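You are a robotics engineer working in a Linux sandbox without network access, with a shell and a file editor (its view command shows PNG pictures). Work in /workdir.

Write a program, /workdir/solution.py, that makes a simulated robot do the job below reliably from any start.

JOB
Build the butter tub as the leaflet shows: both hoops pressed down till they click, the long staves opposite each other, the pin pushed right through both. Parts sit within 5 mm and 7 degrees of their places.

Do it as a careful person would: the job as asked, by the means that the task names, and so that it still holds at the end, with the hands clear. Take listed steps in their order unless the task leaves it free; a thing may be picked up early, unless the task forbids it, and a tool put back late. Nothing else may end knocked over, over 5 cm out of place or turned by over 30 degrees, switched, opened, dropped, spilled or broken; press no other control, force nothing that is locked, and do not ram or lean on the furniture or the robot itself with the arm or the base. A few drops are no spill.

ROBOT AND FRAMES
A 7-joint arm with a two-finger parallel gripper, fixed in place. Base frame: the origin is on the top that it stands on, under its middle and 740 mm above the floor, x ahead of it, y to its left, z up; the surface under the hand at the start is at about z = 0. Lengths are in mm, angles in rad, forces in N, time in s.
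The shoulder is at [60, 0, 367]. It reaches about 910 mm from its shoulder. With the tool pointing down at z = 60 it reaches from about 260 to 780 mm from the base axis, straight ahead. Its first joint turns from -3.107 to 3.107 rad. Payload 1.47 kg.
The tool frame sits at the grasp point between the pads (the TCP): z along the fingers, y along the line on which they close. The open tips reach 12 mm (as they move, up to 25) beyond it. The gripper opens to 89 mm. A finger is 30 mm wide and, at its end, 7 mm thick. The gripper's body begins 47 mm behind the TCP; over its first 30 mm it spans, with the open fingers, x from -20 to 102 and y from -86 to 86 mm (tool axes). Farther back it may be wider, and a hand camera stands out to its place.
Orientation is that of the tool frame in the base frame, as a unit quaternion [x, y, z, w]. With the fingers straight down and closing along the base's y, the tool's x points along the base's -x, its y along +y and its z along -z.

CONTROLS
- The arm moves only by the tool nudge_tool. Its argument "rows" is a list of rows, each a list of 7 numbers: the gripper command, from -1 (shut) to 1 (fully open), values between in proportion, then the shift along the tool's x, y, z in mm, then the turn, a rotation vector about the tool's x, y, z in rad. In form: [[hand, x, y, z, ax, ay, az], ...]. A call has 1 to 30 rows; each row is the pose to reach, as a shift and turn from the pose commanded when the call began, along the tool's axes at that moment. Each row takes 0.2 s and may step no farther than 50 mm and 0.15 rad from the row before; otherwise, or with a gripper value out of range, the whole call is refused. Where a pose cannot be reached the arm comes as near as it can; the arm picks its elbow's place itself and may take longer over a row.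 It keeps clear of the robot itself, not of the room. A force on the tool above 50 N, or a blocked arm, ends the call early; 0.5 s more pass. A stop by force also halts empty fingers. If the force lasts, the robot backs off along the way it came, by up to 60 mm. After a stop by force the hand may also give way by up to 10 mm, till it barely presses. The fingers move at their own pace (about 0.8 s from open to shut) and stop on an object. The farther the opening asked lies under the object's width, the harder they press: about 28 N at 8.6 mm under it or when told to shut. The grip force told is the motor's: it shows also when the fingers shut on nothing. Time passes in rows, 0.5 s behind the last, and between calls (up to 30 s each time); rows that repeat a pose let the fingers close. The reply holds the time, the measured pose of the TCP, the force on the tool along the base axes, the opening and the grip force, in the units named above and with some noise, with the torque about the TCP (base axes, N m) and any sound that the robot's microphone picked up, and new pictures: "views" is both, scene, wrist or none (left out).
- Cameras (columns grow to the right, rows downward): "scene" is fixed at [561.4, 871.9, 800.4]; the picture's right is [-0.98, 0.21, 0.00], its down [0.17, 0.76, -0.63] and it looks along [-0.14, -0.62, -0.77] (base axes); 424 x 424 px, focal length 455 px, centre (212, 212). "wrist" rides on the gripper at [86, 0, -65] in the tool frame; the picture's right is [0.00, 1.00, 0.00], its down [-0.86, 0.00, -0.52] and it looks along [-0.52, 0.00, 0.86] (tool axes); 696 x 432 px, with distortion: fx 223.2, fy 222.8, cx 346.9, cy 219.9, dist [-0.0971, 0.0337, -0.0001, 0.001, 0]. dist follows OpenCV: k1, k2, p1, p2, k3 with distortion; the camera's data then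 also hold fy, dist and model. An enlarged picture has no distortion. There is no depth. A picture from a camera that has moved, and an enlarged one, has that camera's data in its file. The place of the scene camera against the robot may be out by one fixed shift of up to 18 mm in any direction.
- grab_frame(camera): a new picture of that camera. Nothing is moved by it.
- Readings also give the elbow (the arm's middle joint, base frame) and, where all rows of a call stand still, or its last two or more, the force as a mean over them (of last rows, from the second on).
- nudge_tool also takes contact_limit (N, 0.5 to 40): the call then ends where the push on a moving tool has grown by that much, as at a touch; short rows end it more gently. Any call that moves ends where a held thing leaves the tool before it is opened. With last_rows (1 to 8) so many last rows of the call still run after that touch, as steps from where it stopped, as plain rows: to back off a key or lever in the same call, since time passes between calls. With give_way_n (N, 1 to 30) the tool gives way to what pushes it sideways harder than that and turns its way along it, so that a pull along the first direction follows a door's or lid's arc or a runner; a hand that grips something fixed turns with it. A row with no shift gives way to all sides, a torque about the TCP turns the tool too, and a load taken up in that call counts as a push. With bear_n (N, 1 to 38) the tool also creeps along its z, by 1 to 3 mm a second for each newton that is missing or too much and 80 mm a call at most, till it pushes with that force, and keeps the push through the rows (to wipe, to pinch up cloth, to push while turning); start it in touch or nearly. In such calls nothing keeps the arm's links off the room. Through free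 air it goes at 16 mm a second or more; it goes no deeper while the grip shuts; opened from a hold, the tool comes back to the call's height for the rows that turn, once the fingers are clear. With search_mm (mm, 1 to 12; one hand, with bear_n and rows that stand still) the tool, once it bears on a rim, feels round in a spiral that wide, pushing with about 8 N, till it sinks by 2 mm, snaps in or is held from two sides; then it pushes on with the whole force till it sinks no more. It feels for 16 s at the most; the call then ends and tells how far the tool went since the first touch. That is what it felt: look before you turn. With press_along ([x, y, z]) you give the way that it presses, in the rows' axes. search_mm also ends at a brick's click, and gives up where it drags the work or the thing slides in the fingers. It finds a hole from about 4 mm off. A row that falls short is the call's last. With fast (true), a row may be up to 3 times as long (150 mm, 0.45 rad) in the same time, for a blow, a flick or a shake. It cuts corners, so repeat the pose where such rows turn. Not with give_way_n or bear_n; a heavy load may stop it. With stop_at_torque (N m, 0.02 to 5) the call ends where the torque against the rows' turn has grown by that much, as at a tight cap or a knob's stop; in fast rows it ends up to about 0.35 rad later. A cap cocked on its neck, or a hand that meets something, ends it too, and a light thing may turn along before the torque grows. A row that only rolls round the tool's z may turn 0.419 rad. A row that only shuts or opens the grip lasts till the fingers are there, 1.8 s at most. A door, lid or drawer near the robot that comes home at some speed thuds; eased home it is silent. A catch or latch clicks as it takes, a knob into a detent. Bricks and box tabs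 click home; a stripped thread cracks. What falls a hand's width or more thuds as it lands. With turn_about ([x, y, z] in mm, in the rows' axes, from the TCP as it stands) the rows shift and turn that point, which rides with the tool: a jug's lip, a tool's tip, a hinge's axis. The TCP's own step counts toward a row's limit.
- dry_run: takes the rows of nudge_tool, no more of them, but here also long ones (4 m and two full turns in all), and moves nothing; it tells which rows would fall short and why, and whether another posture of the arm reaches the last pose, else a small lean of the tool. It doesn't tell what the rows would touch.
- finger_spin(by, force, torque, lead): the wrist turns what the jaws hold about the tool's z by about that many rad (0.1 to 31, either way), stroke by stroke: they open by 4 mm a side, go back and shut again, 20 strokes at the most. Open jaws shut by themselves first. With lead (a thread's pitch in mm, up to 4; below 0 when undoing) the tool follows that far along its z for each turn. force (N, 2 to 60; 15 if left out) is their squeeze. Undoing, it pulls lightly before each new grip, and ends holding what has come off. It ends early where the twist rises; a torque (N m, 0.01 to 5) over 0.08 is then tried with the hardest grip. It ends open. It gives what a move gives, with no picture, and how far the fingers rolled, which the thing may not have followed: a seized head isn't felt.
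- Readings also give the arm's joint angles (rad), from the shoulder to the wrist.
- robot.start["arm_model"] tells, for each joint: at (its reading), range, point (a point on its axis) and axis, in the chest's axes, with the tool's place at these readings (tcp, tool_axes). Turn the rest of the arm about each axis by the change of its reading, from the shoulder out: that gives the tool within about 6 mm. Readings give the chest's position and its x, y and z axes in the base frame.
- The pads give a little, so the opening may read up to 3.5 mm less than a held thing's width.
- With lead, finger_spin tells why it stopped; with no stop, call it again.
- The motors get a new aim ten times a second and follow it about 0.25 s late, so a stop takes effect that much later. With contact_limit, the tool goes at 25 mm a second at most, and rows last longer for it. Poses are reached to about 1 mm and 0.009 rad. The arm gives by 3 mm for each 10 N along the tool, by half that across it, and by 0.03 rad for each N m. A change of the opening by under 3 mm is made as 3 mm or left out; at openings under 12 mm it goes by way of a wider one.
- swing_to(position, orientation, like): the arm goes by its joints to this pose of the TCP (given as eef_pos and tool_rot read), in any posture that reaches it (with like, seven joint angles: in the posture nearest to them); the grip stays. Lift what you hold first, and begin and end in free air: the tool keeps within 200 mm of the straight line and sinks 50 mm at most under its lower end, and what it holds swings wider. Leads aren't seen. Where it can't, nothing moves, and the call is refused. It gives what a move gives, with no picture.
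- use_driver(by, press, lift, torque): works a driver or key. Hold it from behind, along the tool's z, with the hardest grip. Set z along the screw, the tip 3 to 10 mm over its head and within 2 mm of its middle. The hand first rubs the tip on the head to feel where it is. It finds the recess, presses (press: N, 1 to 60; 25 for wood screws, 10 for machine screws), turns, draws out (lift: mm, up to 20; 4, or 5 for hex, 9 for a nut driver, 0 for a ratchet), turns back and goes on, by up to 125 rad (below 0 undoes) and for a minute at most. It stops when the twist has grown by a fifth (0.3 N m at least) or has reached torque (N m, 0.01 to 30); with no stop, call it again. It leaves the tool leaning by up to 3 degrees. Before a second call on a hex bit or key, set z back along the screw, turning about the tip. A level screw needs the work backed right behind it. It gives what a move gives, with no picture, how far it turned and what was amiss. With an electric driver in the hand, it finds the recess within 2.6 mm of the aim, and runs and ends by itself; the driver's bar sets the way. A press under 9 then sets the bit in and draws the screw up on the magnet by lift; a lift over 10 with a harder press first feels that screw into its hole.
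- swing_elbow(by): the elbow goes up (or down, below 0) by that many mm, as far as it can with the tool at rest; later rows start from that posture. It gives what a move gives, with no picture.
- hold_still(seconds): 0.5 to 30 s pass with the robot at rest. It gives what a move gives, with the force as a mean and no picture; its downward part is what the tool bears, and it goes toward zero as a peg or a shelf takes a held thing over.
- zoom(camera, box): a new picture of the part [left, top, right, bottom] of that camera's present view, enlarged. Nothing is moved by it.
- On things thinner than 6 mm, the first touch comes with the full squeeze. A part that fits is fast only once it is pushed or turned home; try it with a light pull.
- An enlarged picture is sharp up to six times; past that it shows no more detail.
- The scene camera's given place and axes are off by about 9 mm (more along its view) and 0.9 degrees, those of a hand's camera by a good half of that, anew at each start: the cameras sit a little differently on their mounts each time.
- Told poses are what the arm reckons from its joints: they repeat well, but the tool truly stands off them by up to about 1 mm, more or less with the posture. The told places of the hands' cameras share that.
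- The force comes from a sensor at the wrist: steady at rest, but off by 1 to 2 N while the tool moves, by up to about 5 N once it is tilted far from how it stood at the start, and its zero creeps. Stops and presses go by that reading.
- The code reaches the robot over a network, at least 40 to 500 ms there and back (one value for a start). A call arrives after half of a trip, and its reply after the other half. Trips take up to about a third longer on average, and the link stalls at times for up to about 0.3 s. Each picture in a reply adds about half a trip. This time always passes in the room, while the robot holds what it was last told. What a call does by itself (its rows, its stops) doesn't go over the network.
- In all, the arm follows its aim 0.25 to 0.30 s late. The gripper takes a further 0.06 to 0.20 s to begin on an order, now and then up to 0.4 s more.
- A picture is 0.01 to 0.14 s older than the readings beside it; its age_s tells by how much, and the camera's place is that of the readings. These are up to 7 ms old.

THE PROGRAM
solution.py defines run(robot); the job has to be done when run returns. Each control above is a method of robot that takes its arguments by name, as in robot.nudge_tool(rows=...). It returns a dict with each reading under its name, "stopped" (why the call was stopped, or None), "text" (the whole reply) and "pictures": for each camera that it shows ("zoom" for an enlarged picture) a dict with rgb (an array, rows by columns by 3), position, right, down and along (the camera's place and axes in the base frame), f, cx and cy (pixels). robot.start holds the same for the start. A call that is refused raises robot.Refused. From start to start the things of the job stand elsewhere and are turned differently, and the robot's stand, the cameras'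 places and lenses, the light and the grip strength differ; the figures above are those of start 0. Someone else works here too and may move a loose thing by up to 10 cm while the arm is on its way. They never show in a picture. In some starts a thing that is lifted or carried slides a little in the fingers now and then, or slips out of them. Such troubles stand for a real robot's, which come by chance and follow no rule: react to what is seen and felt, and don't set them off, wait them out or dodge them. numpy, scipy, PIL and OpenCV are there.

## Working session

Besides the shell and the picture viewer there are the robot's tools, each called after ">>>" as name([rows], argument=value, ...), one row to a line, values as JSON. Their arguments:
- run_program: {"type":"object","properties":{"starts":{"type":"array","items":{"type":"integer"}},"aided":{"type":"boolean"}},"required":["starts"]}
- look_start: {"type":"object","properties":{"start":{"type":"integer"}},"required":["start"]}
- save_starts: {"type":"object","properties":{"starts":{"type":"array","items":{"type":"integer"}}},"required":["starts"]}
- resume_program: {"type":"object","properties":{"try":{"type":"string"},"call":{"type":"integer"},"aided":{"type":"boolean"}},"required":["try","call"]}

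Start 0 reads:
clock: 0.0
eef_pos: [441.5, 299.8, 315.4]
tool_rot: [-0.001, 1.0, 0.0, 0.0]
wrist_force: [0.0, 0.0, 0.0]
moment: [0.0, 0.0, 0.0]
opening: 88.7
grip_force: 0.1
joint angles: [0.504, 0.065, 0.166, 2.0, -0.012, 1.079, -2.468]
elbow: [117.9, 42.1, 655.9]
chest position: [-0.1, -0.0, 366.9]
chest axes: [[1.0, 0.0002, 0.0], [-0.0002, 1.0, 0.0], [0.0, 0.0, 1.0]]
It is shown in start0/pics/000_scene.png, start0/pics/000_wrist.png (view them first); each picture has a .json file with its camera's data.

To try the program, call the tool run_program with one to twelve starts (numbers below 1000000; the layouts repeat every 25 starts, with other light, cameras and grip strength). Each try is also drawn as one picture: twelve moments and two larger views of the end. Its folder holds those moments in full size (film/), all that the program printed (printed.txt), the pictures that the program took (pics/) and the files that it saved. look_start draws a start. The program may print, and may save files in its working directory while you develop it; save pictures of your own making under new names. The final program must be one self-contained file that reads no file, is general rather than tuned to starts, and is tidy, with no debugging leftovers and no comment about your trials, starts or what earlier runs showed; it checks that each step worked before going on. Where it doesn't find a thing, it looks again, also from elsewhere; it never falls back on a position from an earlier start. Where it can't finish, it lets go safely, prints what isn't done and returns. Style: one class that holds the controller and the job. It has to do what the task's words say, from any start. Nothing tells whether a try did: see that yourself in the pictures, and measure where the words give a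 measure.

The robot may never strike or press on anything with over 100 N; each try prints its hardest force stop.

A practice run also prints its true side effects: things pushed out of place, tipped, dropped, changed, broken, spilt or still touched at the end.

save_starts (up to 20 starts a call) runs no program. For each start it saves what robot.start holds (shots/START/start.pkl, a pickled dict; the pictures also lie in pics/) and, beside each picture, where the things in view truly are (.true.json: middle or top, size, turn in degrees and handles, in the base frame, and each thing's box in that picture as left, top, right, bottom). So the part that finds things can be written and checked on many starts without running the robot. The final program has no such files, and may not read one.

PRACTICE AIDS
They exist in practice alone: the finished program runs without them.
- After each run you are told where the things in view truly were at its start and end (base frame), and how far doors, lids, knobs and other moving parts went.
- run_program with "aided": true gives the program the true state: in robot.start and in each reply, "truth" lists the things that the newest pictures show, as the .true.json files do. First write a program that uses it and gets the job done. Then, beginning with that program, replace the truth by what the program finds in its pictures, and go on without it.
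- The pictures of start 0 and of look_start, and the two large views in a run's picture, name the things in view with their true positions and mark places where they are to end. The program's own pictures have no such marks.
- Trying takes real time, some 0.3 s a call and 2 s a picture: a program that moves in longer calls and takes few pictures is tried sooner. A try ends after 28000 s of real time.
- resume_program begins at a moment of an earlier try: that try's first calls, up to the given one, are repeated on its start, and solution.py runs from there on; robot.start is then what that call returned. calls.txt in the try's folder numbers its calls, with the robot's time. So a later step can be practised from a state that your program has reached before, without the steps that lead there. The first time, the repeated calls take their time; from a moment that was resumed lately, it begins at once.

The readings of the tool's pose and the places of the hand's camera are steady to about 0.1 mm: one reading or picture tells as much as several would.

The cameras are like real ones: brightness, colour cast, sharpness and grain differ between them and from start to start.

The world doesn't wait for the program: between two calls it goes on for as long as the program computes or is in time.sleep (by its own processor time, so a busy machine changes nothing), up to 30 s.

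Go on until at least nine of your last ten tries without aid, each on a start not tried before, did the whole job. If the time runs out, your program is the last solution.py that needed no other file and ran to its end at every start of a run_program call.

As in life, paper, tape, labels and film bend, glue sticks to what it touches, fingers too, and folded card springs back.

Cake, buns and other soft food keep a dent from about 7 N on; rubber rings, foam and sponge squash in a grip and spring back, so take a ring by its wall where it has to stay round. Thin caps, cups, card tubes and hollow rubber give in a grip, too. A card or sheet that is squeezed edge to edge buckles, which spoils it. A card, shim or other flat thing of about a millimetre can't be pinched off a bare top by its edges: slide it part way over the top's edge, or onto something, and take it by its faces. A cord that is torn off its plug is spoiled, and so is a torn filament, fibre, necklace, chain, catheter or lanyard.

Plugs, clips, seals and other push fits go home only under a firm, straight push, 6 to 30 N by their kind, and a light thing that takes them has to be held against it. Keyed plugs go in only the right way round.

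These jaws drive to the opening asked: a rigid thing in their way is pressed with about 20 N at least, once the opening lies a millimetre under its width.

```bash
cd /workdir; ls -laR . | head -50; cat start0/pics/*.json; nproc; free -g; python3 -c "import cv2, scipy, numpy; print(cv2.__version__, scipy.__version__, numpy.__version__)"; python3 --version
```

```text
.:
total 16
drwxr-xr-x  4 agent agent 4096 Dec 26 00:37 .
drwxr-xr-x 22 root  root  4096 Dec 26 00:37 ..
drwxr-xr-x  2 agent agent 4096 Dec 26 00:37 pics
drwxr-xr-x  3 agent agent 4096 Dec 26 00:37 start0

./pics:
total 8
drwxr-xr-x 2 agent agent 4096 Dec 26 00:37 .
drwxr-xr-x 4 agent agent 4096 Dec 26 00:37 ..

./start0:
total 12
drwxr-xr-x 3 agent agent 4096 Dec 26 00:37 .
drwxr-xr-x 4 agent agent 4096 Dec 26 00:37 ..
drwxr-xr-x 2 agent agent 4096 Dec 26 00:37 pics

./start0/pics:
total 696
drwxr-xr-x 2 agent agent   4096 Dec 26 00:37 .
drwxr-xr-x 3 agent agent   4096 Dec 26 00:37 ..
-rw-r--r-- 1 agent agent    195 Jan  1  1970 000_scene.json
-rw-r--r-- 1 agent agent 259108 Jan  1  1970 000_scene.png
-rw-r--r-- 1 agent agent    270 Jan  1  1970 000_wrist.json
-rw-r--r-- 1 agent agent 431435 Jan  1  1970 000_wrist.png
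{"position": [561.4, 871.9, 800.4], "right": [-0.9769, 0.2139, 0.0], "down": [0.1654, 0.7553, -0.6341], "along": [-0.1356, -0.6195, -0.7732], "f": 455.2, "cx": 212.0, "cy": 212.0, "age_s": 0.052}{"position": [354.4, 300.1, 381.0], "right": [-0.0026, 1.0, -0.0021], "down": [0.856, 0.0033, 0.5171], "along": [0.5171, -0.0005, -0.856], "f": 223.2, "cx": 346.9, "cy": 219.9, "fy": 222.8, "dist": [-0.0971, 0.0337, -0.0001, 0.001, 0], "model": "radial", "age_s": 0.048}2
               total        used        free      shared  buff/cache   available
Mem:               3           0           3           0           0           3
Swap:              0           0           0
4.12.0 1.16.1 2.3.5
Python 3.13.15
```

View /workdir/start0/pics/000_scene.png

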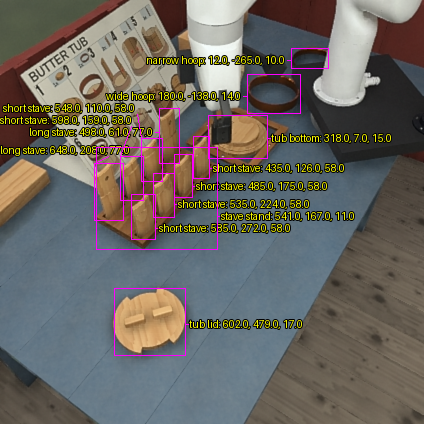

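View /workdir/start0/pics/000_wrist.png

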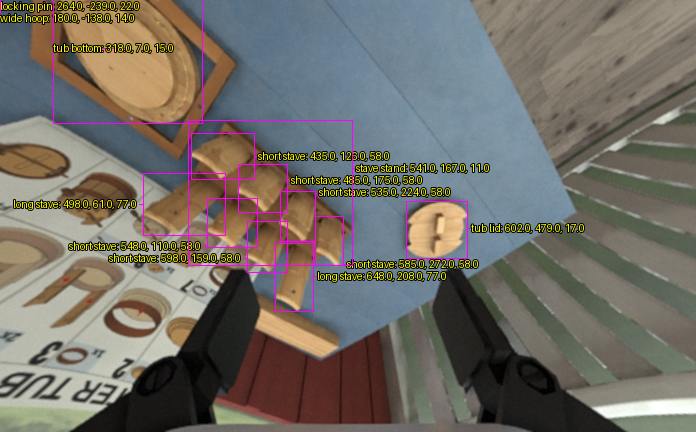

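>>> save_starts(starts=[0,1,2,3,4,5,6,7,8,9,10,11,12,13,14,15,16,17,18,19])

```text
shots/0: start.pkl, pics/000_scene.true.json, pics/000_wrist.true.json
shots/1: start.pkl, pics/000_scene.true.json, pics/000_wrist.true.json
shots/2: start.pkl, pics/000_scene.true.json, pics/000_wrist.true.json
shots/3: start.pkl, pics/000_scene.true.json, pics/000_wrist.true.json
shots/4: start.pkl, pics/000_scene.true.json, pics/000_wrist.true.json
shots/5: start.pkl, pics/000_scene.true.json, pics/000_wrist.true.json
shots/6: start.pkl, pics/000_scene.true.json, pics/000_wrist.true.json
shots/7: start.pkl, pics/000_scene.true.json, pics/000_wrist.true.json
shots/8: start.pkl, pics/000_scene.true.json, pics/000_wrist.true.json
shots/9: start.pkl, pics/000_scene.true.json, pics/000_wrist.true.json
shots/10: start.pkl, pics/000_scene.true.json, pics/000_wrist.true.json
shots/11: start.pkl, pics/000_scene.true.json, pics/000_wrist.true.json
shots/12: start.pkl, pics/000_scene.true.json, pics/000_wrist.true.json
shots/13: start.pkl, pics/000_scene.true.json, pics/000_wrist.true.json
shots/14: start.pkl, pics/000_scene.true.json, pics/000_wrist.true.json
shots/15: start.pkl, pics/000_scene.true.json, pics/000_wrist.true.json
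shots/16: start.pkl, pics/000_scene.true.json, pics/000_wrist.true.json
shots/17: start.pkl, pics/000_scene.true.json, pics/000_wrist.true.json
shots/18: start.pkl, pics/000_scene.true.json, pics/000_wrist.true.json
shots/19: start.pkl, pics/000_scene.true.json, pics/000_wrist.true.json
```

>>> look_start(start=1)

```text
clock: 0.0
eef_pos: [155.5, 484.6, 321.8]
tool_rot: [-0.001, 1.0, 0.001, 0.0]
wrist_force: [0.0, 0.0, 0.0]
moment: [0.0, 0.0, 0.0]
opening: 88.7
grip_force: 0.0
joint angles: [1.279, 0.087, 0.101, 1.955, -0.009, 1.1, -1.759]
elbow: [77.0, 76.1, 654.1]
chest position: [-0.0, 0.0, 366.9]
chest axes: [[1.0, -0.0002, 0.0], [0.0002, 1.0, 0.0], [0.0, 0.0, 1.0]]
pictures: runs/002_start1/pics/000_scene.png, runs/002_start1/pics/000_wrist.png
```

```bash
cd /workdir; cat shots/0/pics/*.true.json; echo; ls -R shots/0 runs; python3 -c "
import pickle
d=pickle.load(open('shots/0/start.pkl','rb'))
for k,v in d.items():
    if k=='pictures':
        for c,p in v.items(): print(c,{a:(b if a!='rgb' else b.shape) for a,b in p.items()})
    else: print(k,v)
"
```

```text
{"time_s": 0.0, "things": [{"name": "long stave", "centre": [648.0, 208.0, 77.0], "size": [51.0, 15.0, 138.0], "yaw": -136.0, "tilt": 0, "foot_top_z": [8.0, 146.0], "box": [94, 163, 123, 220]}, {"name": "short stave", "centre": [585.0, 272.0, 58.0], "size": [51.0, 15.0, 100.0], "yaw": -136.0, "tilt": 0, "foot_top_z": [8.0, 108.0], "box": [131, 194, 155, 239]}, {"name": "short stave", "centre": [535.0, 224.0, 58.0], "size": [51.0, 15.0, 100.0], "yaw": -136.0, "tilt": 0, "foot_top_z": [8.0, 108.0], "box": [153, 173, 174, 217]}, {"name": "short stave", "centre": [485.0, 175.0, 58.0], "size": [51.0, 15.0, 100.0], "yaw": -136.0, "tilt": 0, "foot_top_z": [8.0, 108.0], "box": [174, 154, 192, 197]}, {"name":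 "long stave", "centre": [498.0, 61.0, 77.0], "size": [51.0, 15.0, 138.0], "yaw": -136.0, "tilt": 0, "foot_top_z": [8.0, 146.0], "box": [159, 108, 179, 163]}, {"name": "short stave", "centre": [435.0, 126.0, 58.0], "size": [51.0, 15.0, 100.0], "yaw": -136.0, "tilt": 0, "foot_top_z": [8.0, 108.0], "box": [193, 136, 209, 178]}, {"name": "short stave", "centre": [598.0, 159.0, 58.0], "size": [51.0, 15.0, 100.0], "yaw": -136.0, "tilt": 0, "foot_top_z": [8.0, 108.0], "box": [120, 156, 143, 200]}, {"name": "short stave", "centre": [548.0, 110.0, 58.0], "size": [51.0, 15.0, 100.0], "yaw": -136.0, "tilt": 0, "foot_top_z": [8.0, 108.0], "box": [141, 138, 162, 181]}, {"name": "tub lid", "centre": [602.0, 479.0, 17.0], "size": [118.0, 132.0, 34.0], "yaw": 97.0, "tilt": 0, "foot_top_z": [0.0, 34.0], "box": [114, 288, 185, 355]}, {"name": "locking pin", "centre": [264.0, -239.0, 22.0], "size": [189.0, 18.0, 18.0], "yaw": -115.0, "tilt": 0, "foot_top_z": [13.0, 31.0]}, {"name": "wide hoop", "centre": [180.0, -138.0, 14.0], "size": [145.0, 145.0, 28.0], "yaw": -134.0, "tilt": 0, "foot_top_z": [0.0, 28.0], "box": [247, 74, 300, 113]}, {"name": "narrow hoop", "centre": [12.0, -265.0, 10.0], "size": [138.0, 138.0, 19.0], "yaw": -172.0, "tilt": 0, "foot_top_z": [0.0, 19.0], "box": [291, 48, 328, 68]}, {"name": "stave stand", "centre": [541.0, 167.0, 11.0], "size": [280.0, 130.0, 22.0], "yaw": -136.0, "tilt": 0, "foot_top_z": [0.0, 22.0], "box": [96, 147, 217, 249]}, {"name": "tub bottom", "centre": [318.0, 7.0, 15.0], "size": [152.0, 152.0, 30.0], "yaw": -135.0, "tilt": 0, "foot_top_z": [0.0, 30.0], "box": [208, 115, 267, 158]}]}{"time_s": 0.0, "things": [{"name": "long stave", "centre": [648.0, 208.0, 77.0], "size": [51.0, 15.0, 138.0], "yaw": -136.0, "tilt": 0, "foot_top_z": [8.0, 146.0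], "box": [275, 243, 313, 311]}, {"name": "short stave", "centre": [585.0, 272.0, 58.0], "size": [51.0, 15.0, 100.0], "yaw": -136.0, "tilt": 0, "foot_top_z": [8.0, 108.0], "box": [315, 216, 343, 265]}, {"name": "short stave", "centre": [535.0, 224.0, 58.0], "size": [51.0, 15.0, 100.0], "yaw": -136.0, "tilt": 0, "foot_top_z": [8.0, 108.0], "box": [280, 191, 315, 241]}, {"name": "short stave", "centre": [485.0, 175.0, 58.0], "size": [51.0, 15.0, 100.0], "yaw": -136.0, "tilt": 0, "foot_top_z": [8.0, 108.0], "box": [238, 164, 287, 212]}, {"name": "long stave", "centre": [498.0, 61.0, 77.0], "size": [51.0, 15.0, 138.0], "yaw": -136.0, "tilt": 0, "foot_top_z": [8.0, 146.0], "box": [143, 173, 225, 235]}, {"name": "short stave", "centre": [435.0, 126.0, 58.0], "size": [51.0, 15.0, 100.0], "yaw": -136.0, "tilt": 0, "foot_top_z": [8.0, 108.0], "box": [191, 133, 254, 179]}, {"name": "short stave", "centre": [598.0, 159.0, 58.0], "size": [51.0, 15.0, 100.0], "yaw": -136.0, "tilt": 0, "foot_top_z": [8.0, 108.0], "box": [247, 221, 287, 272]}, {"name": "short stave", "centre": [548.0, 110.0, 58.0], "size": [51.0, 15.0, 100.0], "yaw": -136.0, "tilt": 0, "foot_top_z": [8.0, 108.0], "box": [207, 198, 257, 247]}, {"name": "tub lid", "centre": [602.0, 479.0, 17.0], "size": [118.0, 132.0, 34.0], "yaw": 97.0, "tilt": 0, "foot_top_z": [0.0, 34.0], "box": [406, 201, 467, 258]}, {"name": "locking pin", "centre": [264.0, -239.0, 22.0], "size": [189.0, 18.0, 18.0], "yaw": -115.0, "tilt": 0, "foot_top_z": [13.0, 31.0], "box": [-1353, -591, -32, 33]}, {"name": "wide hoop", "centre": [180.0, -138.0, 14.0], "size": [145.0, 145.0, 28.0], "yaw": -134.0, "tilt": 0, "foot_top_z": [0.0, 28.0], "box": [-1309, -886, 0, -22]}, {"name": "narrow hoop", "centre": [12.0, -265.0, 10.0], "size": [138.0, 138.0, 19.0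], "yaw": -172.0, "tilt": 0, "foot_top_z": [0.0, 19.0]}, {"name": "stave stand", "centre": [541.0, 167.0, 11.0], "size": [280.0, 130.0, 22.0], "yaw": -136.0, "tilt": 0, "foot_top_z": [0.0, 22.0], "box": [188, 120, 352, 265]}, {"name": "tub bottom", "centre": [318.0, 7.0, 15.0], "size": [152.0, 152.0, 30.0], "yaw": -135.0, "tilt": 0, "foot_top_z": [0.0, 30.0], "box": [53, -30, 202, 123]}]}
runs:
002_start1

runs/002_start1:
pics

runs/002_start1/pics:
000_scene.json
000_scene.png
000_wrist.json
000_wrist.png

shots/0:
pics
start.pkl

shots/0/pics:
000_scene.json
000_scene.png
000_scene.true.json
000_wrist.json
000_wrist.png
000_wrist.true.json
stopped None
text clock: 0.0
eef_pos: [441.5, 299.8, 315.4]
tool_rot: [-0.001, 1.0, 0.0, 0.0]
wrist_force: [0.0, 0.0, 0.0]
moment: [0.0, 0.0, 0.0]
opening: 88.7
grip_force: 0.1
joint angles: [0.504, 0.065, 0.166, 2.0, -0.012, 1.079, -2.468]
elbow: [117.9, 42.1, 655.9]
chest position: [-0.1, -0.0, 366.9]
chest axes: [[1.0, 0.0002, 0.0], [-0.0002, 1.0, 0.0], [0.0, 0.0, 1.0]]
clock 0.0
eef_pos [441.5, 299.8, 315.4]
tool_rot [-0.001, 1.0, 0.0, 0.0]
wrist_force [0.0, 0.0, 0.0]
moment [0.0, 0.0, 0.0]
opening 88.7
grip_force 0.1
joint angles [0.504, 0.065, 0.166, 2.0, -0.012, 1.079, -2.468]
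elbow [117.9, 42.1, 655.9]
chest position [-0.1, -0.0, 366.9]
chest axes [[1.0, 0.0002, 0.0], [-0.0002, 1.0, 0.0], [0.0, 0.0, 1.0]]
scene {'position': array([561.4, 871.9, 800.4]), 'right': array([-0.9769,  0.2139,  0.    ]), 'down': array([ 0.1654,  0.7553, -0.6341]), 'along': array([-0.1356, -0.6195, -0.7732]), 'f': 455.2, 'cx': 212.0, 'cy': 212.0, 'age_s': 0.052, 'rgb': (424, 424, 3)}
wrist {'position': array([354.4, 300.1, 381. ]), 'right': array([-0.0026,  1.    , -0.0021]), 'down': array([0.856 , 0.0033, 0.5171]), 'along': array([ 5.171e-01, -5.000e-04, -8.560e-01]), 'f': 223.2, 'cx': 346.9, 'cy': 219.9, 'fy': 222.8, 'dist': array([-0.0971,  0.0337, -0.0001,  0.001 ,  0.    ]), 'model': 'radial', 'age_s': 0.048, 'rgb': (432, 696, 3)}
arm_model {'at': [0.5044, 0.06423, 0.16528, 2.00085, -0.01204, 1.07774, -2.46737], 'range': [[-3.05433, 3.05433], [-2.02458, 2.05949], [-3.05433, 3.05433], [-0.05236, 3.15905], [-3.05433, 3.05433], [-1.65806, 3.10669], [-3.05433, 3.05433]], 'point': [[60.0, 0.0, 0.0], [60.0, 0.0, 0.0], [76.5, 9.1, 292.4], [117.5, 41.6, 289.1], [382.3, 252.3, 195.1], [382.3, 252.3, 195.1], [441.6, 299.8, 98.1]], 'axis': [[0.0, 0.0, 1.0], [-0.4833, 0.8755, 0.0], [0.0562, 0.031, 0.9979], [-0.6204, 0.7842, 0.0106], [0.6876, 0.5504, -0.4736], [-0.6249, 0.7807, 0.0], [-0.0003, -0.0003, -1.0]], 'slides': [False, False, False, False, False, False, False], 'tcp': [441.5, 299.8, -51.7], 'tool_axes': [[-1.0, -0.0008, 0.0003], [-0.0008, 1.0, -0.0003], [-0.0003, -0.0003, -1.0]]}
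```

View /workdir/runs/002_start1/pics/000_scene.png

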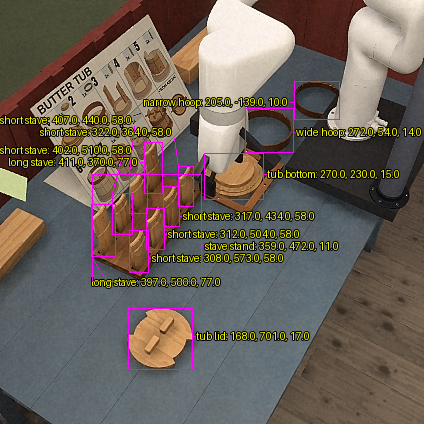

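View /workdir/runs/002_start1/pics/000_wrist.png

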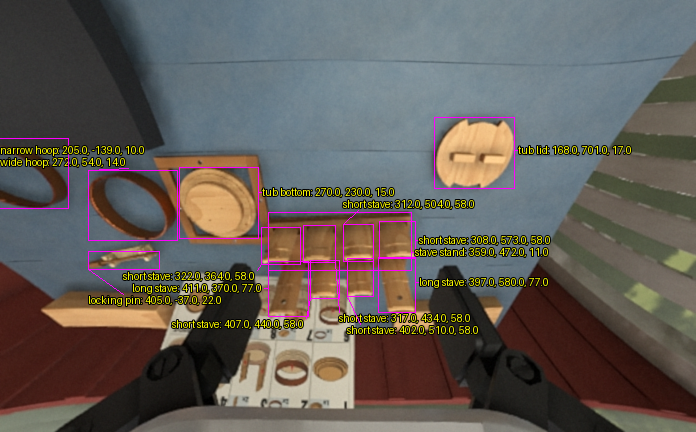

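>>> save_starts(starts=[20,21,22,23,24])

```text
shots/20: start.pkl, pics/000_scene.true.json, pics/000_wrist.true.json
shots/21: start.pkl, pics/000_scene.true.json, pics/000_wrist.true.json
shots/22: start.pkl, pics/000_scene.true.json, pics/000_wrist.true.json
shots/23: start.pkl, pics/000_scene.true.json, pics/000_wrist.true.json
shots/24: start.pkl, pics/000_scene.true.json, pics/000_wrist.true.json
```

```bash
cd /workdir; mkdir -p dev; cat > dev/lay.py <<'E'
import pickle,json,numpy as np,cv2
ims=[];ws=[]
for s in range(25):
    d=pickle.load(open(f'shots/{s}/start.pkl','rb'))
    t=json.load(open(f'shots/{s}/pics/000_scene.true.json'))['things']
    t2=json.load(open(f'shots/{s}/pics/000_wrist.true.json'))['things']
    print(s,d['eef_pos'],np.round(d['pictures']['scene']['position']),d['pictures']['scene']['along'], d['pictures']['scene']['f'],d['pictures']['wrist']['f'])
    print('   ',' | '.join(f"{x['name']} {[int(v) for v in x['centre']]} {x['yaw']:.0f} {[int(v) for v in x['size']]}" for x in t if x['name'] not in('short stave','long stave')))
    ims.append(d['pictures']['scene']['rgb']); ws.append(d['pictures']['wrist']['rgb'])
for k in range(2):
    sub=(ims+[ims[0]*0]*10)[k*12:k*12+12]
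    cv2.imwrite(f'dev/sheet{k}.png',np.vstack([np.hstack(sub[i*4:i*4+4]) for i in range(3)])[:,:,::-1])
E
python3 dev/lay.py
```

```text
0 [441.5, 299.8, 315.4] [561. 872. 800.] [-0.1356 -0.6195 -0.7732] 455.2 223.2
    tub lid [602, 479, 17] 97 [118, 132, 34] | locking pin [264, -239, 22] -115 [189, 18, 18] | wide hoop [180, -138, 14] -134 [145, 145, 28] | narrow hoop [12, -265, 10] -172 [138, 138, 19] | stave stand [541, 167, 11] -136 [280, 130, 22] | tub bottom [318, 7, 15] -135 [152, 152, 30]
1 [155.5, 484.6, 321.8] [-200. 1092. 1102.] [ 0.3239 -0.5269 -0.7858] 582.5 223.2
    tub lid [168, 701, 17] -1 [118, 132, 34] | locking pin [405, -37, 22] -77 [189, 18, 18] | wide hoop [272, 54, 14] -85 [145, 145, 28] | narrow hoop [205, -139, 10] -61 [138, 138, 19] | stave stand [359, 472, 11] -86 [280, 130, 22] | tub bottom [270, 230, 15] -90 [152, 152, 30]
2 [519.1, -80.7, 352.6] [611. 774. 860.] [-0.133  -0.5741 -0.8079] 436.4 223.2
    tub lid [706, 436, 17] -38 [118, 132, 34] | locking pin [399, -272, 22] -126 [189, 18, 18] | wide hoop [244, -140, 14] -131 [145, 145, 28] | narrow hoop [58, -247, 10] -113 [138, 138, 19] | tub leaflet [686, -99, 133] -134 [420, 193, 265] | tub bottom [389, 7, 15] -135 [152, 152, 30] | pin rest [401, -269, 12] -126 [120, 32, 24] | stave stand [601, 184, 11] -135 [280, 130, 22]
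3 [286.9, -302.1, 349.1] [ 298.  318. 1150.] [ 0.0736 -0.321  -0.9442] 421.0 223.2
    tub lid [740, 252, 17] -28 [118, 132, 34] | locking pin [166, -378, 22] -135 [189, 18, 18] | wide hoop [135, -228, 14] -148 [145, 145, 28] | narrow hoop [-54, -325, 10] -125 [138, 138, 19] | pin rest [168, -376, 12] -135 [120, 32, 24] | tub leaflet [553, -191, 133] -144 [420, 193, 265] | tub bottom [283, -99, 15] -135 [152, 152, 30] | juniper billet [241, -594, 28] -137 [280, 80, 55]
4 [462.2, 24.2, 329.7] [568. 804. 773.] [-0.2177 -0.6698 -0.7099] 389.8 223.2
    tub lid [641, 364, 17] 6 [118, 132, 34] | locking pin [190, -381, 7] 49 [189, 18, 18] | wide hoop [147, -153, 14] -149 [145, 145, 28] | narrow hoop [-43, -240, 10] -156 [138, 138, 19] | tub leaflet [533, -115, 133] -130 [420, 193, 265] | stave stand [468, 147, 11] -120 [280, 130, 22] | tub bottom [283, -28, 15] -135 [152, 152, 30]
5 [425.7, -302.7, 288.7] [ 151.  233. 1134.] [ 0.1415 -0.1853 -0.9724] 392.5 223.2
    tub lid [687, 229, 17] -95 [118, 132, 34] | locking pin [235, -335, 22] -140 [189, 18, 18] | wide hoop [146, -207, 14] -137 [145, 145, 28] | narrow hoop [-62, -295, 10] -161 [138, 138, 19] | tub leaflet [591, -196, 133] -134 [420, 193, 265] | pin rest [238, -333, 12] -140 [120, 32, 24] | tub bottom [283, -99, 15] -135 [152, 152, 30] | juniper billet [240, -594, 28] -137 [280, 80, 55]
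6 [330.0, 293.5, 309.4] [ 227.  234. 1171.] [ 0.1478 -0.0788 -0.9859] 357.4 223.2
    tub lid [719, 342, 17] 127 [118, 132, 34] | locking pin [292, -266, 22] -122 [189, 18, 18] | wide hoop [203, -141, 14] -113 [145, 145, 28] | narrow hoop [8, -263, 10] -157 [138, 138, 19] | stave stand [465, 252, 11] -131 [280, 130, 22] | tub bottom [354, -28, 15] -135 [152, 152, 30]
7 [369.9, 132.3, 246.2] [ 259.  237. 1129.] [ 0.1408 -0.2353 -0.9617] 492.1 223.2
    tub lid [574, 316, 17] -168 [118, 132, 34] | locking pin [252, -356, 22] -107 [189, 18, 18] | wide hoop [153, -215, 14] -135 [145, 145, 28] | narrow hoop [-53, -309, 10] -131 [138, 138, 19] | stave stand [545, 13, 11] -141 [280, 130, 22] | tub bottom [283, -99, 15] -135 [152, 152, 30] | tub leaflet [593, -226, 133] -133 [420, 193, 265]
8 [441.1, 280.5, 307.9] [598. 824. 453.] [-0.2929 -0.8683 -0.4003] 433.8 223.2
    tub lid [679, 145, 17] 45 [118, 132, 34] | locking pin [231, -357, 22] -112 [189, 18, 18] | wide hoop [143, -235, 14] -130 [145, 145, 28] | stave stand [402, 156, 11] -150 [280, 130, 22]
9 [238.3, -292.4, 332.2] [-281. -794.  671.] [ 0.5534  0.6036 -0.574 ] 390.1 223.2
    tub lid [142, 386, 17] -10 [118, 132, 34] | locking pin [485, -459, 7] 112 [189, 18, 18] | wide hoop [200, -365, 14] -102 [145, 145, 28] | narrow hoop [217, -562, 10] -87 [138, 138, 19] | tub bottom [270, -170, 15] -90 [152, 152, 30] | pin rest [390, -390, 12] -90 [120, 32, 24]
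10 [462.0, -266.5, 267.8] [-198.   23. 1458.] [ 3.073e-01 -2.000e-04 -9.516e-01] 468.1 223.2
    tub lid [285, 489, 17] 68 [118, 132, 34] | locking pin [462, -257, 22] -53 [189, 18, 18] | wide hoop [182, -260, 14] -85 [145, 145, 28] | narrow hoop [191, -462, 10] -95 [138, 138, 19] | pin rest [460, -255, 12] -53 [120, 32, 24] | juniper billet [590, -450, 28] -92 [280, 80, 55] | tub bottom [270, -70, 15] -90 [152, 152, 30] | tub leaflet [548, 74, 133] -93 [420, 193, 265]
11 [432.2, -166.1, 322.6] [1150.  202. 1105.] [-0.5418 -0.2909 -0.7886] 582.5 223.2
    tub lid [691, -57, 17] 99 [118, 132, 34] | wide hoop [40, -239, 14] 155 [145, 145, 28] | narrow hoop [-177, -233, 10] 166 [138, 138, 19] | stave stand [507, -266, 11] 178 [280, 130, 22] | tub bottom [230, -270, 15] 180 [152, 152, 30]
12 [525.3, 14.5, 326.9] [  92.  219. 1098.] [ 0.154  -0.2079 -0.9659] 400.1 223.2
    tub lid [674, 119, 17] 154 [118, 132, 34] | locking pin [201, -348, 22] -130 [189, 18, 18] | narrow hoop [-57, -316, 10] -140 [138, 138, 19] | stave stand [395, 164, 11] -119 [280, 130, 22] | tub leaflet [482, -297, 133] -133 [420, 193, 265] | tub bottom [283, -99, 15] -135 [152, 152, 30]
13 [278.9, 285.0, 294.4] [-372. 1173.  838.] [ 0.4476 -0.6797 -0.581 ] 582.5 223.2
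    tub lid [150, 625, 17] 9 [118, 132, 34] | locking pin [357, -90, 22] -99 [189, 18, 18] | wide hoop [206, -46, 14] -99 [145, 145, 28] | narrow hoop [157, -268, 10] -59 [138, 138, 19] | stave stand [295, 385, 11] -78 [280, 130, 22] | tub bottom [270, 130, 15] -90 [152, 152, 30] | tub leaflet [564, 236, 133] -90 [420, 193, 265]
14 [385.9, -294.8, 319.1] [ 312.  307. 1142.] [ 0.0631 -0.2428 -0.968 ] 454.0 223.2
    tub lid [688, 350, 17] -101 [118, 132, 34] | locking pin [316, -234, 22] -140 [189, 18, 18] | wide hoop [167, -180, 14] -117 [145, 145, 28] | narrow hoop [8, -299, 10] -149 [138, 138, 19] | pin rest [319, -232, 12] -140 [120, 32, 24] | tub leaflet [597, -208, 133] -134 [420, 193, 265] | tub bottom [318, -64, 15] -135 [152, 152, 30] | juniper billet [276, -559, 28] -137 [280, 80, 55]
15 [340.8, 319.4, 294.6] [-140.  377. 1085.] [ 0.4144 -0.0397 -0.9092] 376.7 223.2
    tub lid [255, 776, 17] -177 [118, 132, 34] | locking pin [381, -30, 22] -81 [189, 18, 18] | wide hoop [223, 36, 14] -94 [145, 145, 28] | narrow hoop [261, -150, 10] -91 [138, 138, 19] | tub bottom [270, 230, 15] -90 [152, 152, 30] | tub leaflet [582, 279, 133] -89 [420, 193, 265] | stave stand [350, 518, 11] -111 [280, 130, 22]
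16 [356.8, -308.6, 309.8] [ 269.  497. 1436.] [ 0.1318 -0.3525 -0.9265] 543.4 223.2
    tub lid [792, 286, 17] 56 [118, 132, 34] | locking pin [272, -418, 7] 49 [189, 18, 18] | wide hoop [187, -181, 14] -128 [145, 145, 28] | narrow hoop [68, -327, 10] -139 [138, 138, 19] | pin rest [248, -304, 12] -135 [120, 32, 24] | tub leaflet [587, -222, 133] -139 [420, 193, 265] | juniper billet [276, -559, 28] -137 [280, 80, 55] | tub bottom [318, -64, 15] -135 [152, 152, 30]
17 [420.1, -236.8, 348.5] [ 255.  480. 1419.] [ 0.1323 -0.3563 -0.9249] 547.6 223.2
    tub lid [759, 297, 17] -131 [118, 132, 34] | locking pin [280, -408, 7] 52 [189, 18, 18] | wide hoop [226, -143, 14] -138 [145, 145, 28] | narrow hoop [49, -273, 10] -154 [138, 138, 19] | tub leaflet [619, -191, 133] -138 [420, 193, 265] | pin rest [283, -269, 12] -135 [120, 32, 24] | tub bottom [354, -28, 15] -135 [152, 152, 30] | juniper billet [311, -523, 28] -137 [280, 80, 55]
18 [451.9, -273.3, 324.5] [ 162.  383. 1108.] [ 0.1377 -0.3001 -0.9439] 398.1 223.2
    tub lid [651, 312, 17] 101 [118, 132, 34] | locking pin [198, -345, 22] -136 [189, 18, 18] | wide hoop [151, -229, 14] -130 [145, 145, 28] | narrow hoop [-73, -280, 10] -115 [138, 138, 19] | tub leaflet [492, -289, 133] -144 [420, 193, 265] | tub bottom [283, -99, 15] -135 [152, 152, 30] | pin rest [200, -343, 12] -136 [120, 32, 24]
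19 [457.5, 70.6, 263.9] [ -68. -858.  808.] [ 0.3125  0.6371 -0.7045] 410.3 223.2
    locking pin [435, -432, 7] 94 [189, 18, 18] | wide hoop [245, -350, 14] -82 [145, 145, 28] | narrow hoop [159, -567, 10] -107 [138, 138, 19] | tub leaflet [574, -45, 133] -93 [420, 193, 265] | stave stand [301, 114, 11] -80 [280, 130, 22] | juniper billet [590, 350, 20] -87 [280, 80, 40] | tub bottom [270, -170, 15] -90 [152, 152, 30]
20 [450.9, -105.9, 336.7] [ 243.  516. 1480.] [ 0.1004 -0.2975 -0.9494] 570.5 223.2
    tub lid [712, 359, 17] 167 [118, 132, 34] | locking pin [269, -254, 22] -155 [189, 18, 18] | wide hoop [167, -140, 14] -136 [145, 145, 28] | narrow hoop [31, -286, 10] -114 [138, 138, 19] | tub leaflet [590, -189, 133] -134 [420, 193, 265] | tub bottom [354, -28, 15] -135 [152, 152, 30] | pin rest [272, -253, 12] -155 [120, 32, 24]
21 [440.9, 141.3, 314.8] [654. 885. 395.] [-0.2896 -0.8883 -0.3566] 505.0 223.2
    tub lid [576, 345, 17] -106 [118, 132, 34] | locking pin [242, -356, 22] -115 [189, 18, 18] | wide hoop [136, -209, 14] -150 [145, 145, 28] | stave stand [509, 30, 11] -162 [280, 130, 22] | tub bottom [283, -99, 15] -135 [152, 152, 30]
22 [246.3, 332.8, 288.6] [ 278.  365. 1134.] [ 0.1157 -0.2823 -0.9523] 424.5 223.2
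    tub lid [677, 338, 17] -131 [118, 132, 34] | locking pin [294, -405, 7] 59 [189, 18, 18] | wide hoop [215, -136, 14] -136 [145, 145, 28] | narrow hoop [122, -372, 10] -141 [138, 138, 19] | stave stand [453, 219, 11] -112 [280, 130, 22]
23 [462.1, 21.3, 271.9] [-238.  234. 1461.] [ 0.325  -0.1375 -0.9357] 509.0 223.2
    tub lid [226, 509, 17] -24 [118, 132, 34] | locking pin [335, -331, 22] -69 [189, 18, 18] | wide hoop [171, -273, 14] -99 [145, 145, 28] | narrow hoop [190, -480, 10] -92 [138, 138, 19] | tub leaflet [557, 16, 133] -83 [420, 193, 265] | tub bottom [270, -70, 15] -90 [152, 152, 30] | stave stand [218, 212, 11] -67 [280, 130, 22]
24 [416.5, 285.5, 346.1] [ 232. -267. 1141.] [ 0.2116  0.1027 -0.972 ] 454.8 223.2
    tub lid [157, 241, 17] 92 [118, 132, 34] | locking pin [828, -210, 7] -40 [189, 18, 18] | wide hoop [577, -339, 14] -48 [145, 145, 28] | narrow hoop [706, -473, 10] -70 [138, 138, 19] | juniper billet [382, 453, 20] -42 [280, 80, 40] | tub leaflet [626, 124, 133] -50 [420, 193, 265]
```

View /workdir/dev/sheet0.png

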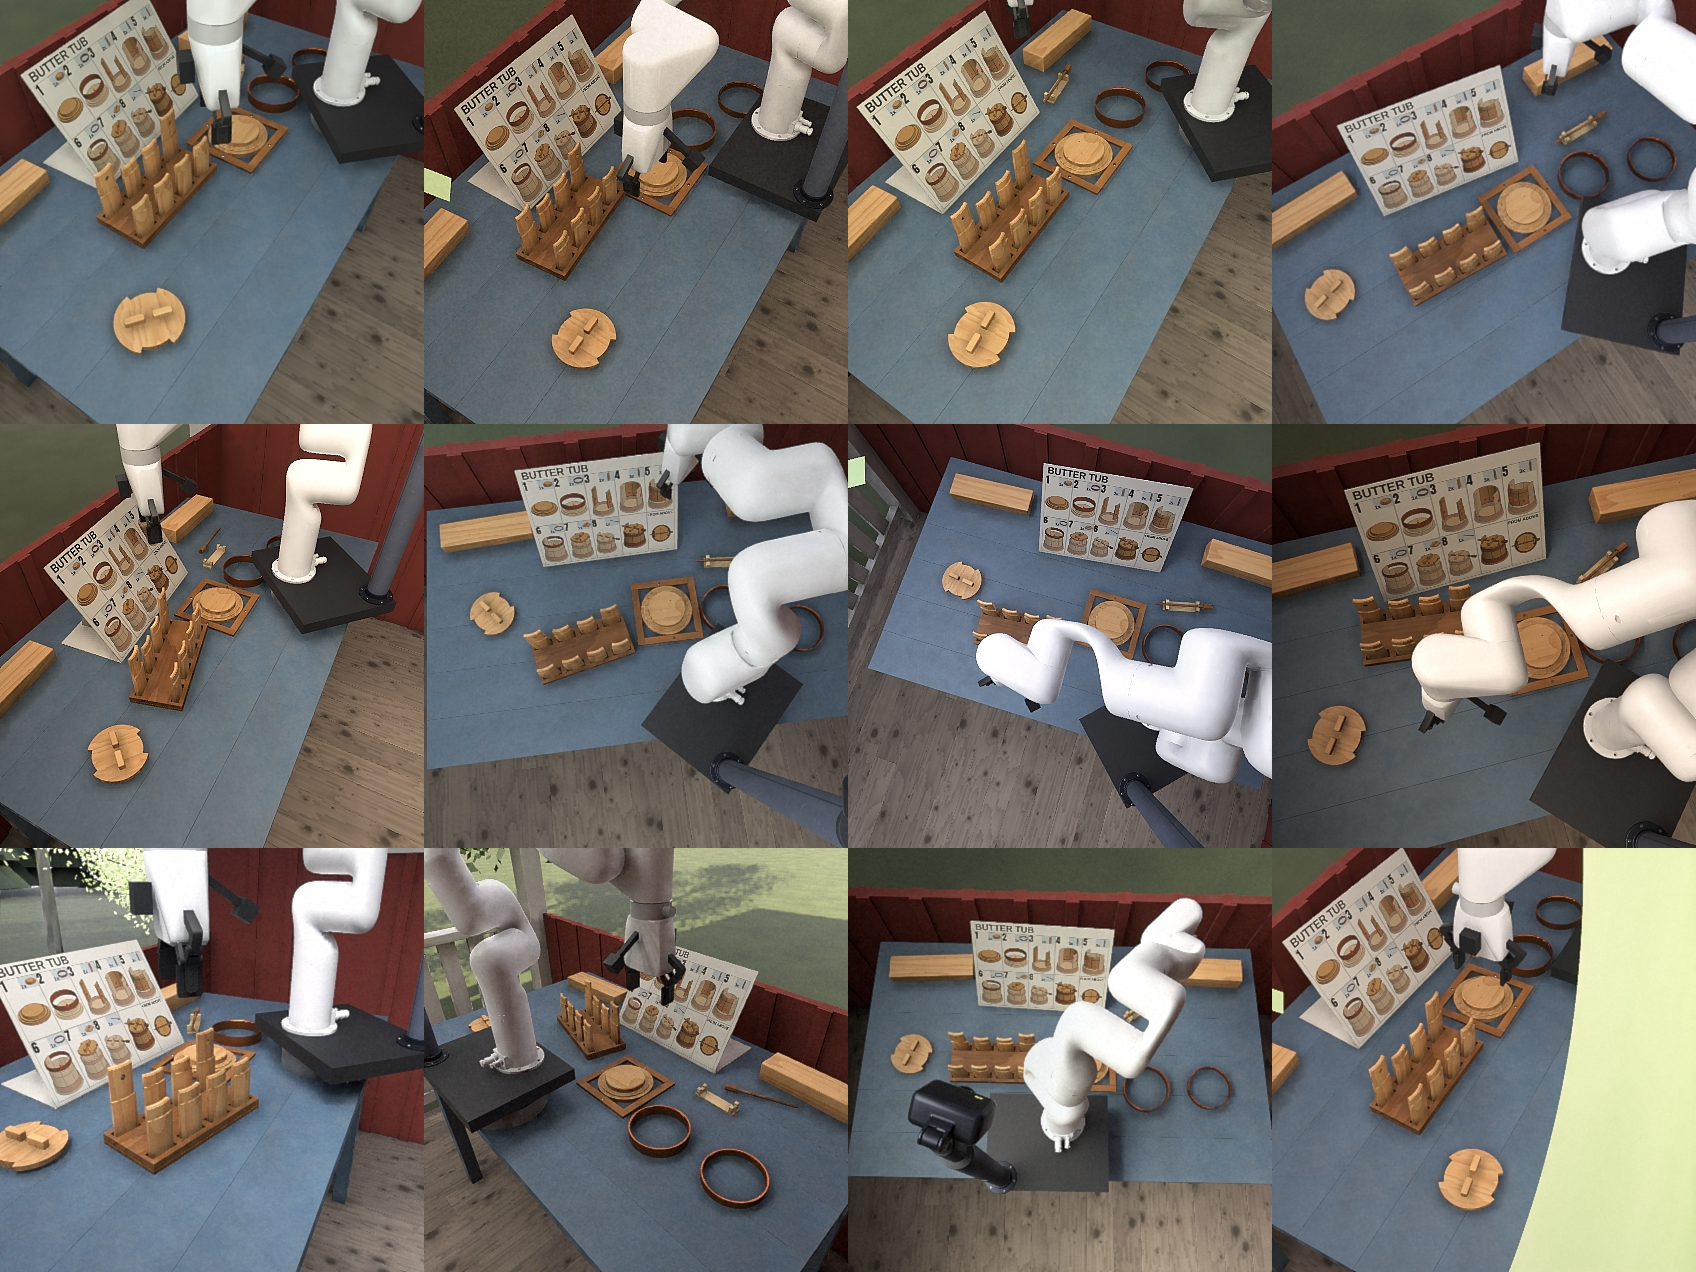

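View /workdir/dev/sheet1.png

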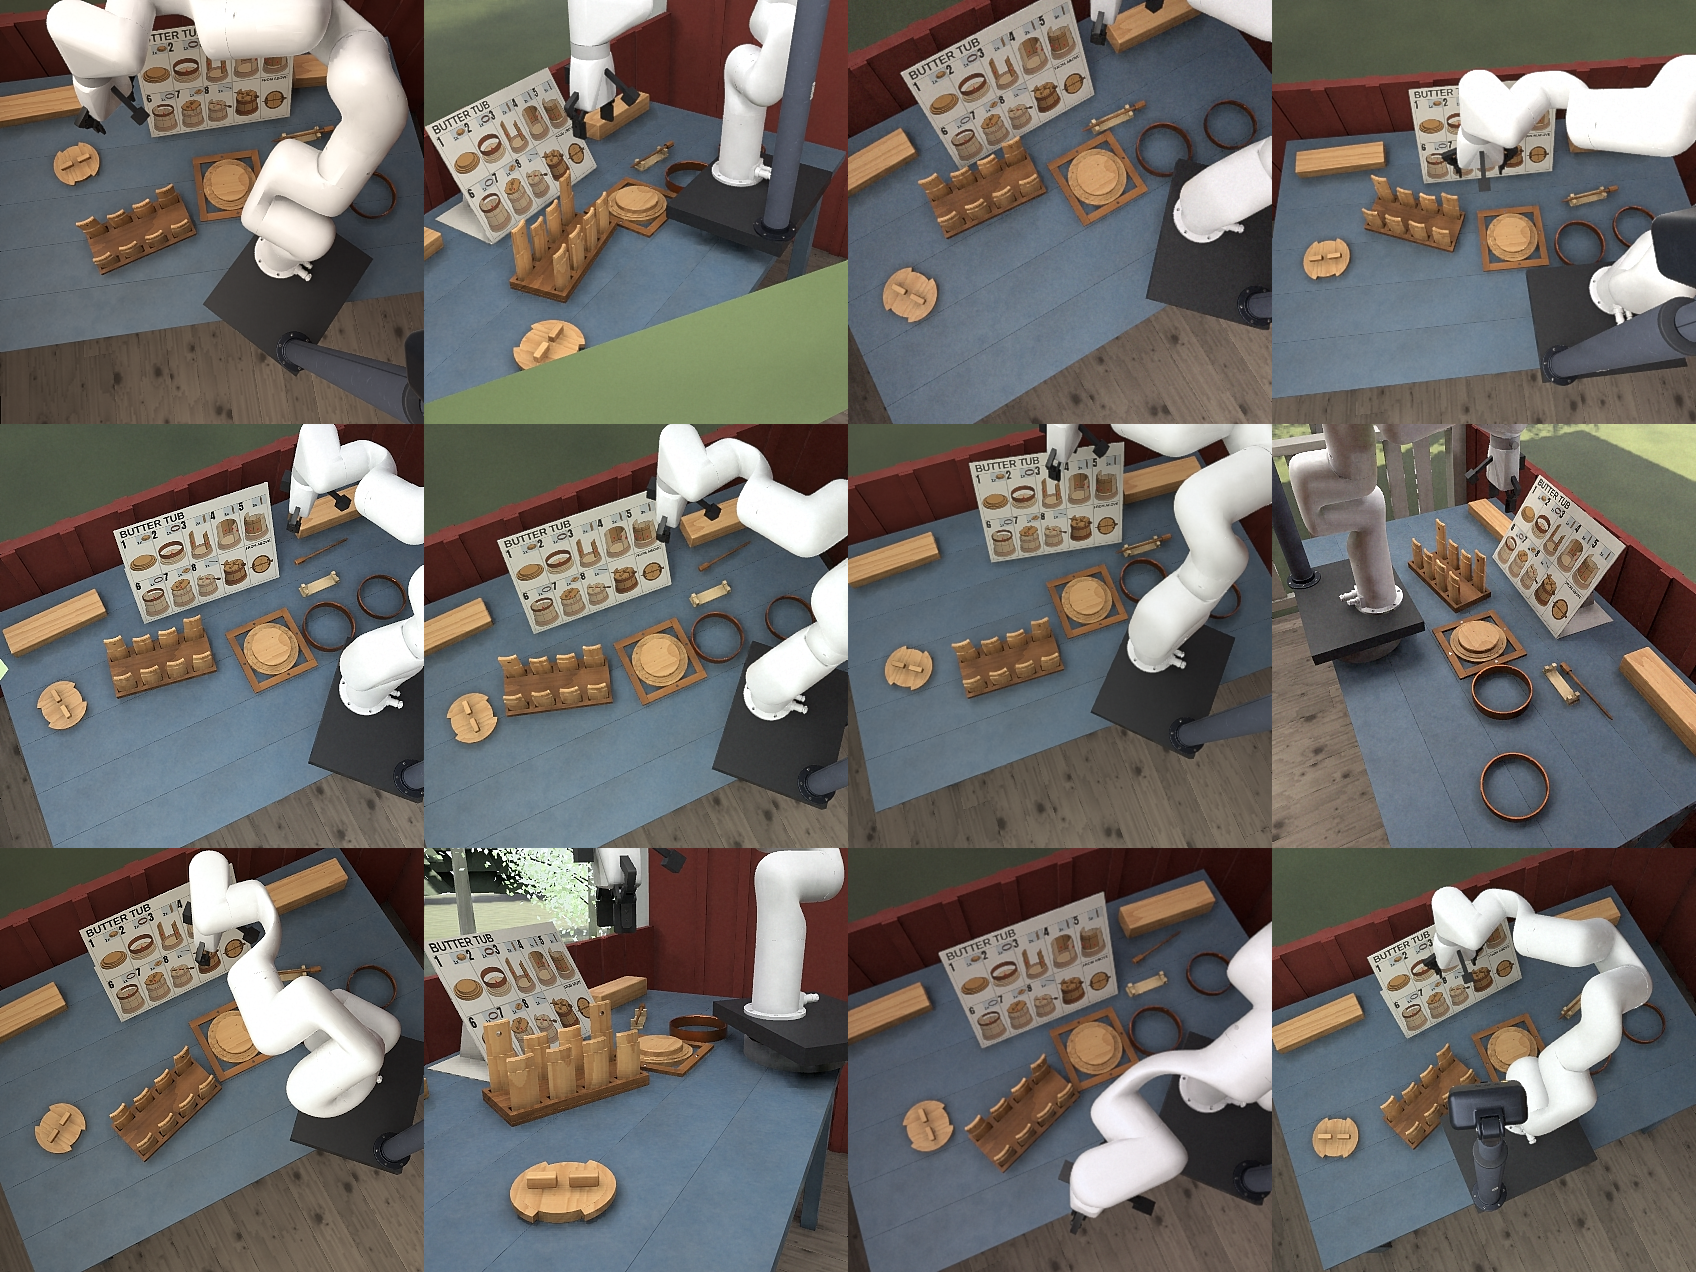

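```bash
cd /workdir; cat > solution.py <<'E'
def run(robot):
    for box in ([110,45,285,205],[115,55,200,140],[190,45,280,135],[130,120,210,200],[205,105,285,185],[220,170,320,270],[100,180,220,290],[20,240,100,320],[280,100,360,180],[295,140,410,250]):
        r=robot.zoom(camera='scene',box=box)
        print(r['text'], {k:(v if k!='rgb' else v.shape) for k,v in r['pictures']['zoom'].items()})
E
```

```text
(no output)
```

>>> run_program(starts=[16], aided=true)

```text
start 16: the program ran to its end; ended at 1 s after 10 calls; force stops 0; side effects: none; picture: runs/004_start16/film.png
truly, at the start (base frame, mm): long stave middle [700.0, 107.0, 77.0], turned -144.0 degrees; short stave middle [647.0, 180.0, 58.0], turned -144.0 degrees; short stave middle [590.0, 138.0, 58.0], turned -144.0 degrees; short stave middle [534.0, 97.0, 58.0], turned -144.0 degrees; long stave middle [531.0, -17.0, 77.0], turned -144.0 degrees; short stave middle [478.0, 55.0, 58.0], turned -144.0 degrees; short stave middle [644.0, 66.0, 58.0], turned -144.0 degrees; short stave middle [587.0, 24.0, 58.0], turned -144.0 degrees; tub lid middle [792.0, 286.0, 17.0], turned 56.0 degrees; locking pin middle [272.0, -418.0, 7.0], turned 49.0 degrees; wide hoop middle [187.0, -181.0, 14.0], turned -128.0 degrees; narrow hoop middle [68.0, -327.0, 10.0], turned -139.0 degrees; pin rest middle [248.0, -304.0, 12.0], turned -135.0 degrees; tub leaflet middle [587.0, -222.0, 133.0], turned -139.0 degrees; juniper billet middle [276.0, -559.0, 28.0], turned -137.0 degrees; tub bottom middle [318.0, -64.0, 15.0], turned -135.0 degrees
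truly, at the end (base frame, mm): long stave middle [700.0, 107.0, 77.0], turned -144.0 degrees; short stave middle [647.0, 180.0, 58.0], turned -144.0 degrees; short stave middle [590.0, 138.0, 58.0], turned -144.0 degrees; short stave middle [534.0, 97.0, 58.0], turned -144.0 degrees; long stave middle [531.0, -17.0, 77.0], turned -144.0 degrees; short stave middle [478.0, 55.0, 58.0], turned -144.0 degrees; short stave middle [644.0, 66.0, 58.0], turned -144.0 degrees; short stave middle [587.0, 24.0, 58.0], turned -144.0 degrees; tub lid middle [792.0, 286.0, 17.0], turned 56.0 degrees; locking pin middle [272.0, -418.0, 7.0], turned 49.0 degrees; wide hoop middle [187.0, -181.0, 14.0], turned -128.0 degrees; narrow hoop middle [68.0, -327.0, 10.0], turned -139.0 degrees; pin rest middle [248.0, -304.0, 12.0], turned -135.0 degrees; tub leaflet middle [587.0, -222.0, 133.0], turned -139.0 degrees; juniper billet middle [276.0, -559.0, 28.0], turned -137.0 degrees; tub bottom middle [318.0, -64.0, 15.0], turned -135.0 degrees
: 2710.8, 'cx': 483.9, 'cy': 783.2, 'age_s': 0.066, 'rgb': (424, 424, 3)}
4.71 times; it has an f, cx and cy of its own {'position': array([ 269.2,  497.2, 1436.2]), 'right': array([-0.9367, -0.3502,  0.    ]), 'down': array([-0.3244,  0.8678, -0.3763]), 'along': array([ 0.1318, -0.3525, -0.9265]), 'f': 2560.2, 'cx': 103.6, 'cy': 786.8, 'age_s': 0.043, 'rgb': (424, 424, 3)}
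5.30 times; it has an f, cx and cy of its own {'position': array([ 269.2,  497.2, 1436.2]), 'right': array([-0.9367, -0.3502,  0.    ]), 'down': array([-0.3244,  0.8678, -0.3763]), 'along': array([ 0.1318, -0.3525, -0.9265]), 'f': 2880.2, 'cx': 434.6, 'cy': 487.6, 'age_s': 0.106, 'rgb': (424, 424, 3)}
5.30 times; it has an f, cx and cy of its own {'position': array([ 269.2,  497.2, 1436.2]), 'right': array([-0.9367, -0.3502,  0.    ]), 'down': array([-0.3244,  0.8678, -0.3763]), 'along': array([ 0.1318, -0.3525, -0.9265]), 'f': 2880.2, 'cx': 37.1, 'cy': 567.1, 'age_s': 0.093, 'rgb': (424, 424, 3)}
4.24 times; it has an f, cx and cy of its own {'position': array([ 269.2,  497.2, 1436.2]), 'right': array([-0.9367, -0.3502,  0.    ]), 'down': array([-0.3244,  0.8678, -0.3763]), 'along': array([ 0.1318, -0.3525, -0.9265]), 'f': 2304.2, 'cx': -33.9, 'cy': 178.1, 'age_s': 0.07, 'rgb': (424, 424, 3)}
3.53 times; it has an f, cx and cy of its own {'position': array([ 269.2,  497.2, 1436.2]), 'right': array([-0.9367, -0.3502,  0.    ]), 'down': array([-0.3244,  0.8678, -0.3763]), 'along': array([ 0.1318, -0.3525, -0.9265]), 'f': 1920.1, 'cx': 395.7, 'cy': 130.7, 'age_s': 0.057, 'rgb': (424, 424, 3)}
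5.30 times; it has an f, cx and cy of its own {'position': array([ 269.2,  497.2, 1436.2]), 'right': array([-0.9367, -0.3502,  0.    ]), 'down': array([-0.3244,  0.8678, -0.3763]), 'along': array([ 0.1318, -0.3525, -0.9265]), 'f': 2880.2, 'cx': 1017.6, 'cy': -148.4, 'age_s': 0.054, 'rgb': (424, 424, 3)}
5.30 times; it has an f, cx and cy of its own {'position': array([ 269.2,  497.2, 1436.2]), 'right': array([-0.9367, -0.3502,  0.    ]), 'down': array([-0.3244,  0.8678, -0.3763]), 'along': array([ 0.1318, -0.3525, -0.9265]), 'f': 2880.2, 'cx': -360.4, 'cy': 593.6, 'age_s': 0.097, 'rgb': (424, 424, 3)}
3.69 times; it has an f, cx and cy of its own {'position': array([ 269.2,  497.2, 1436.2]), 'right': array([-0.9367, -0.3502,  0.    ]), 'down': array([-0.3244,  0.8678, -0.3763]), 'along': array([ 0.1318, -0.3525, -0.9265]), 'f': 2003.6, 'cx': -306.0, 'cy': 274.7, 'age_s': 0.084, 'rgb': (424, 424, 3)}
```

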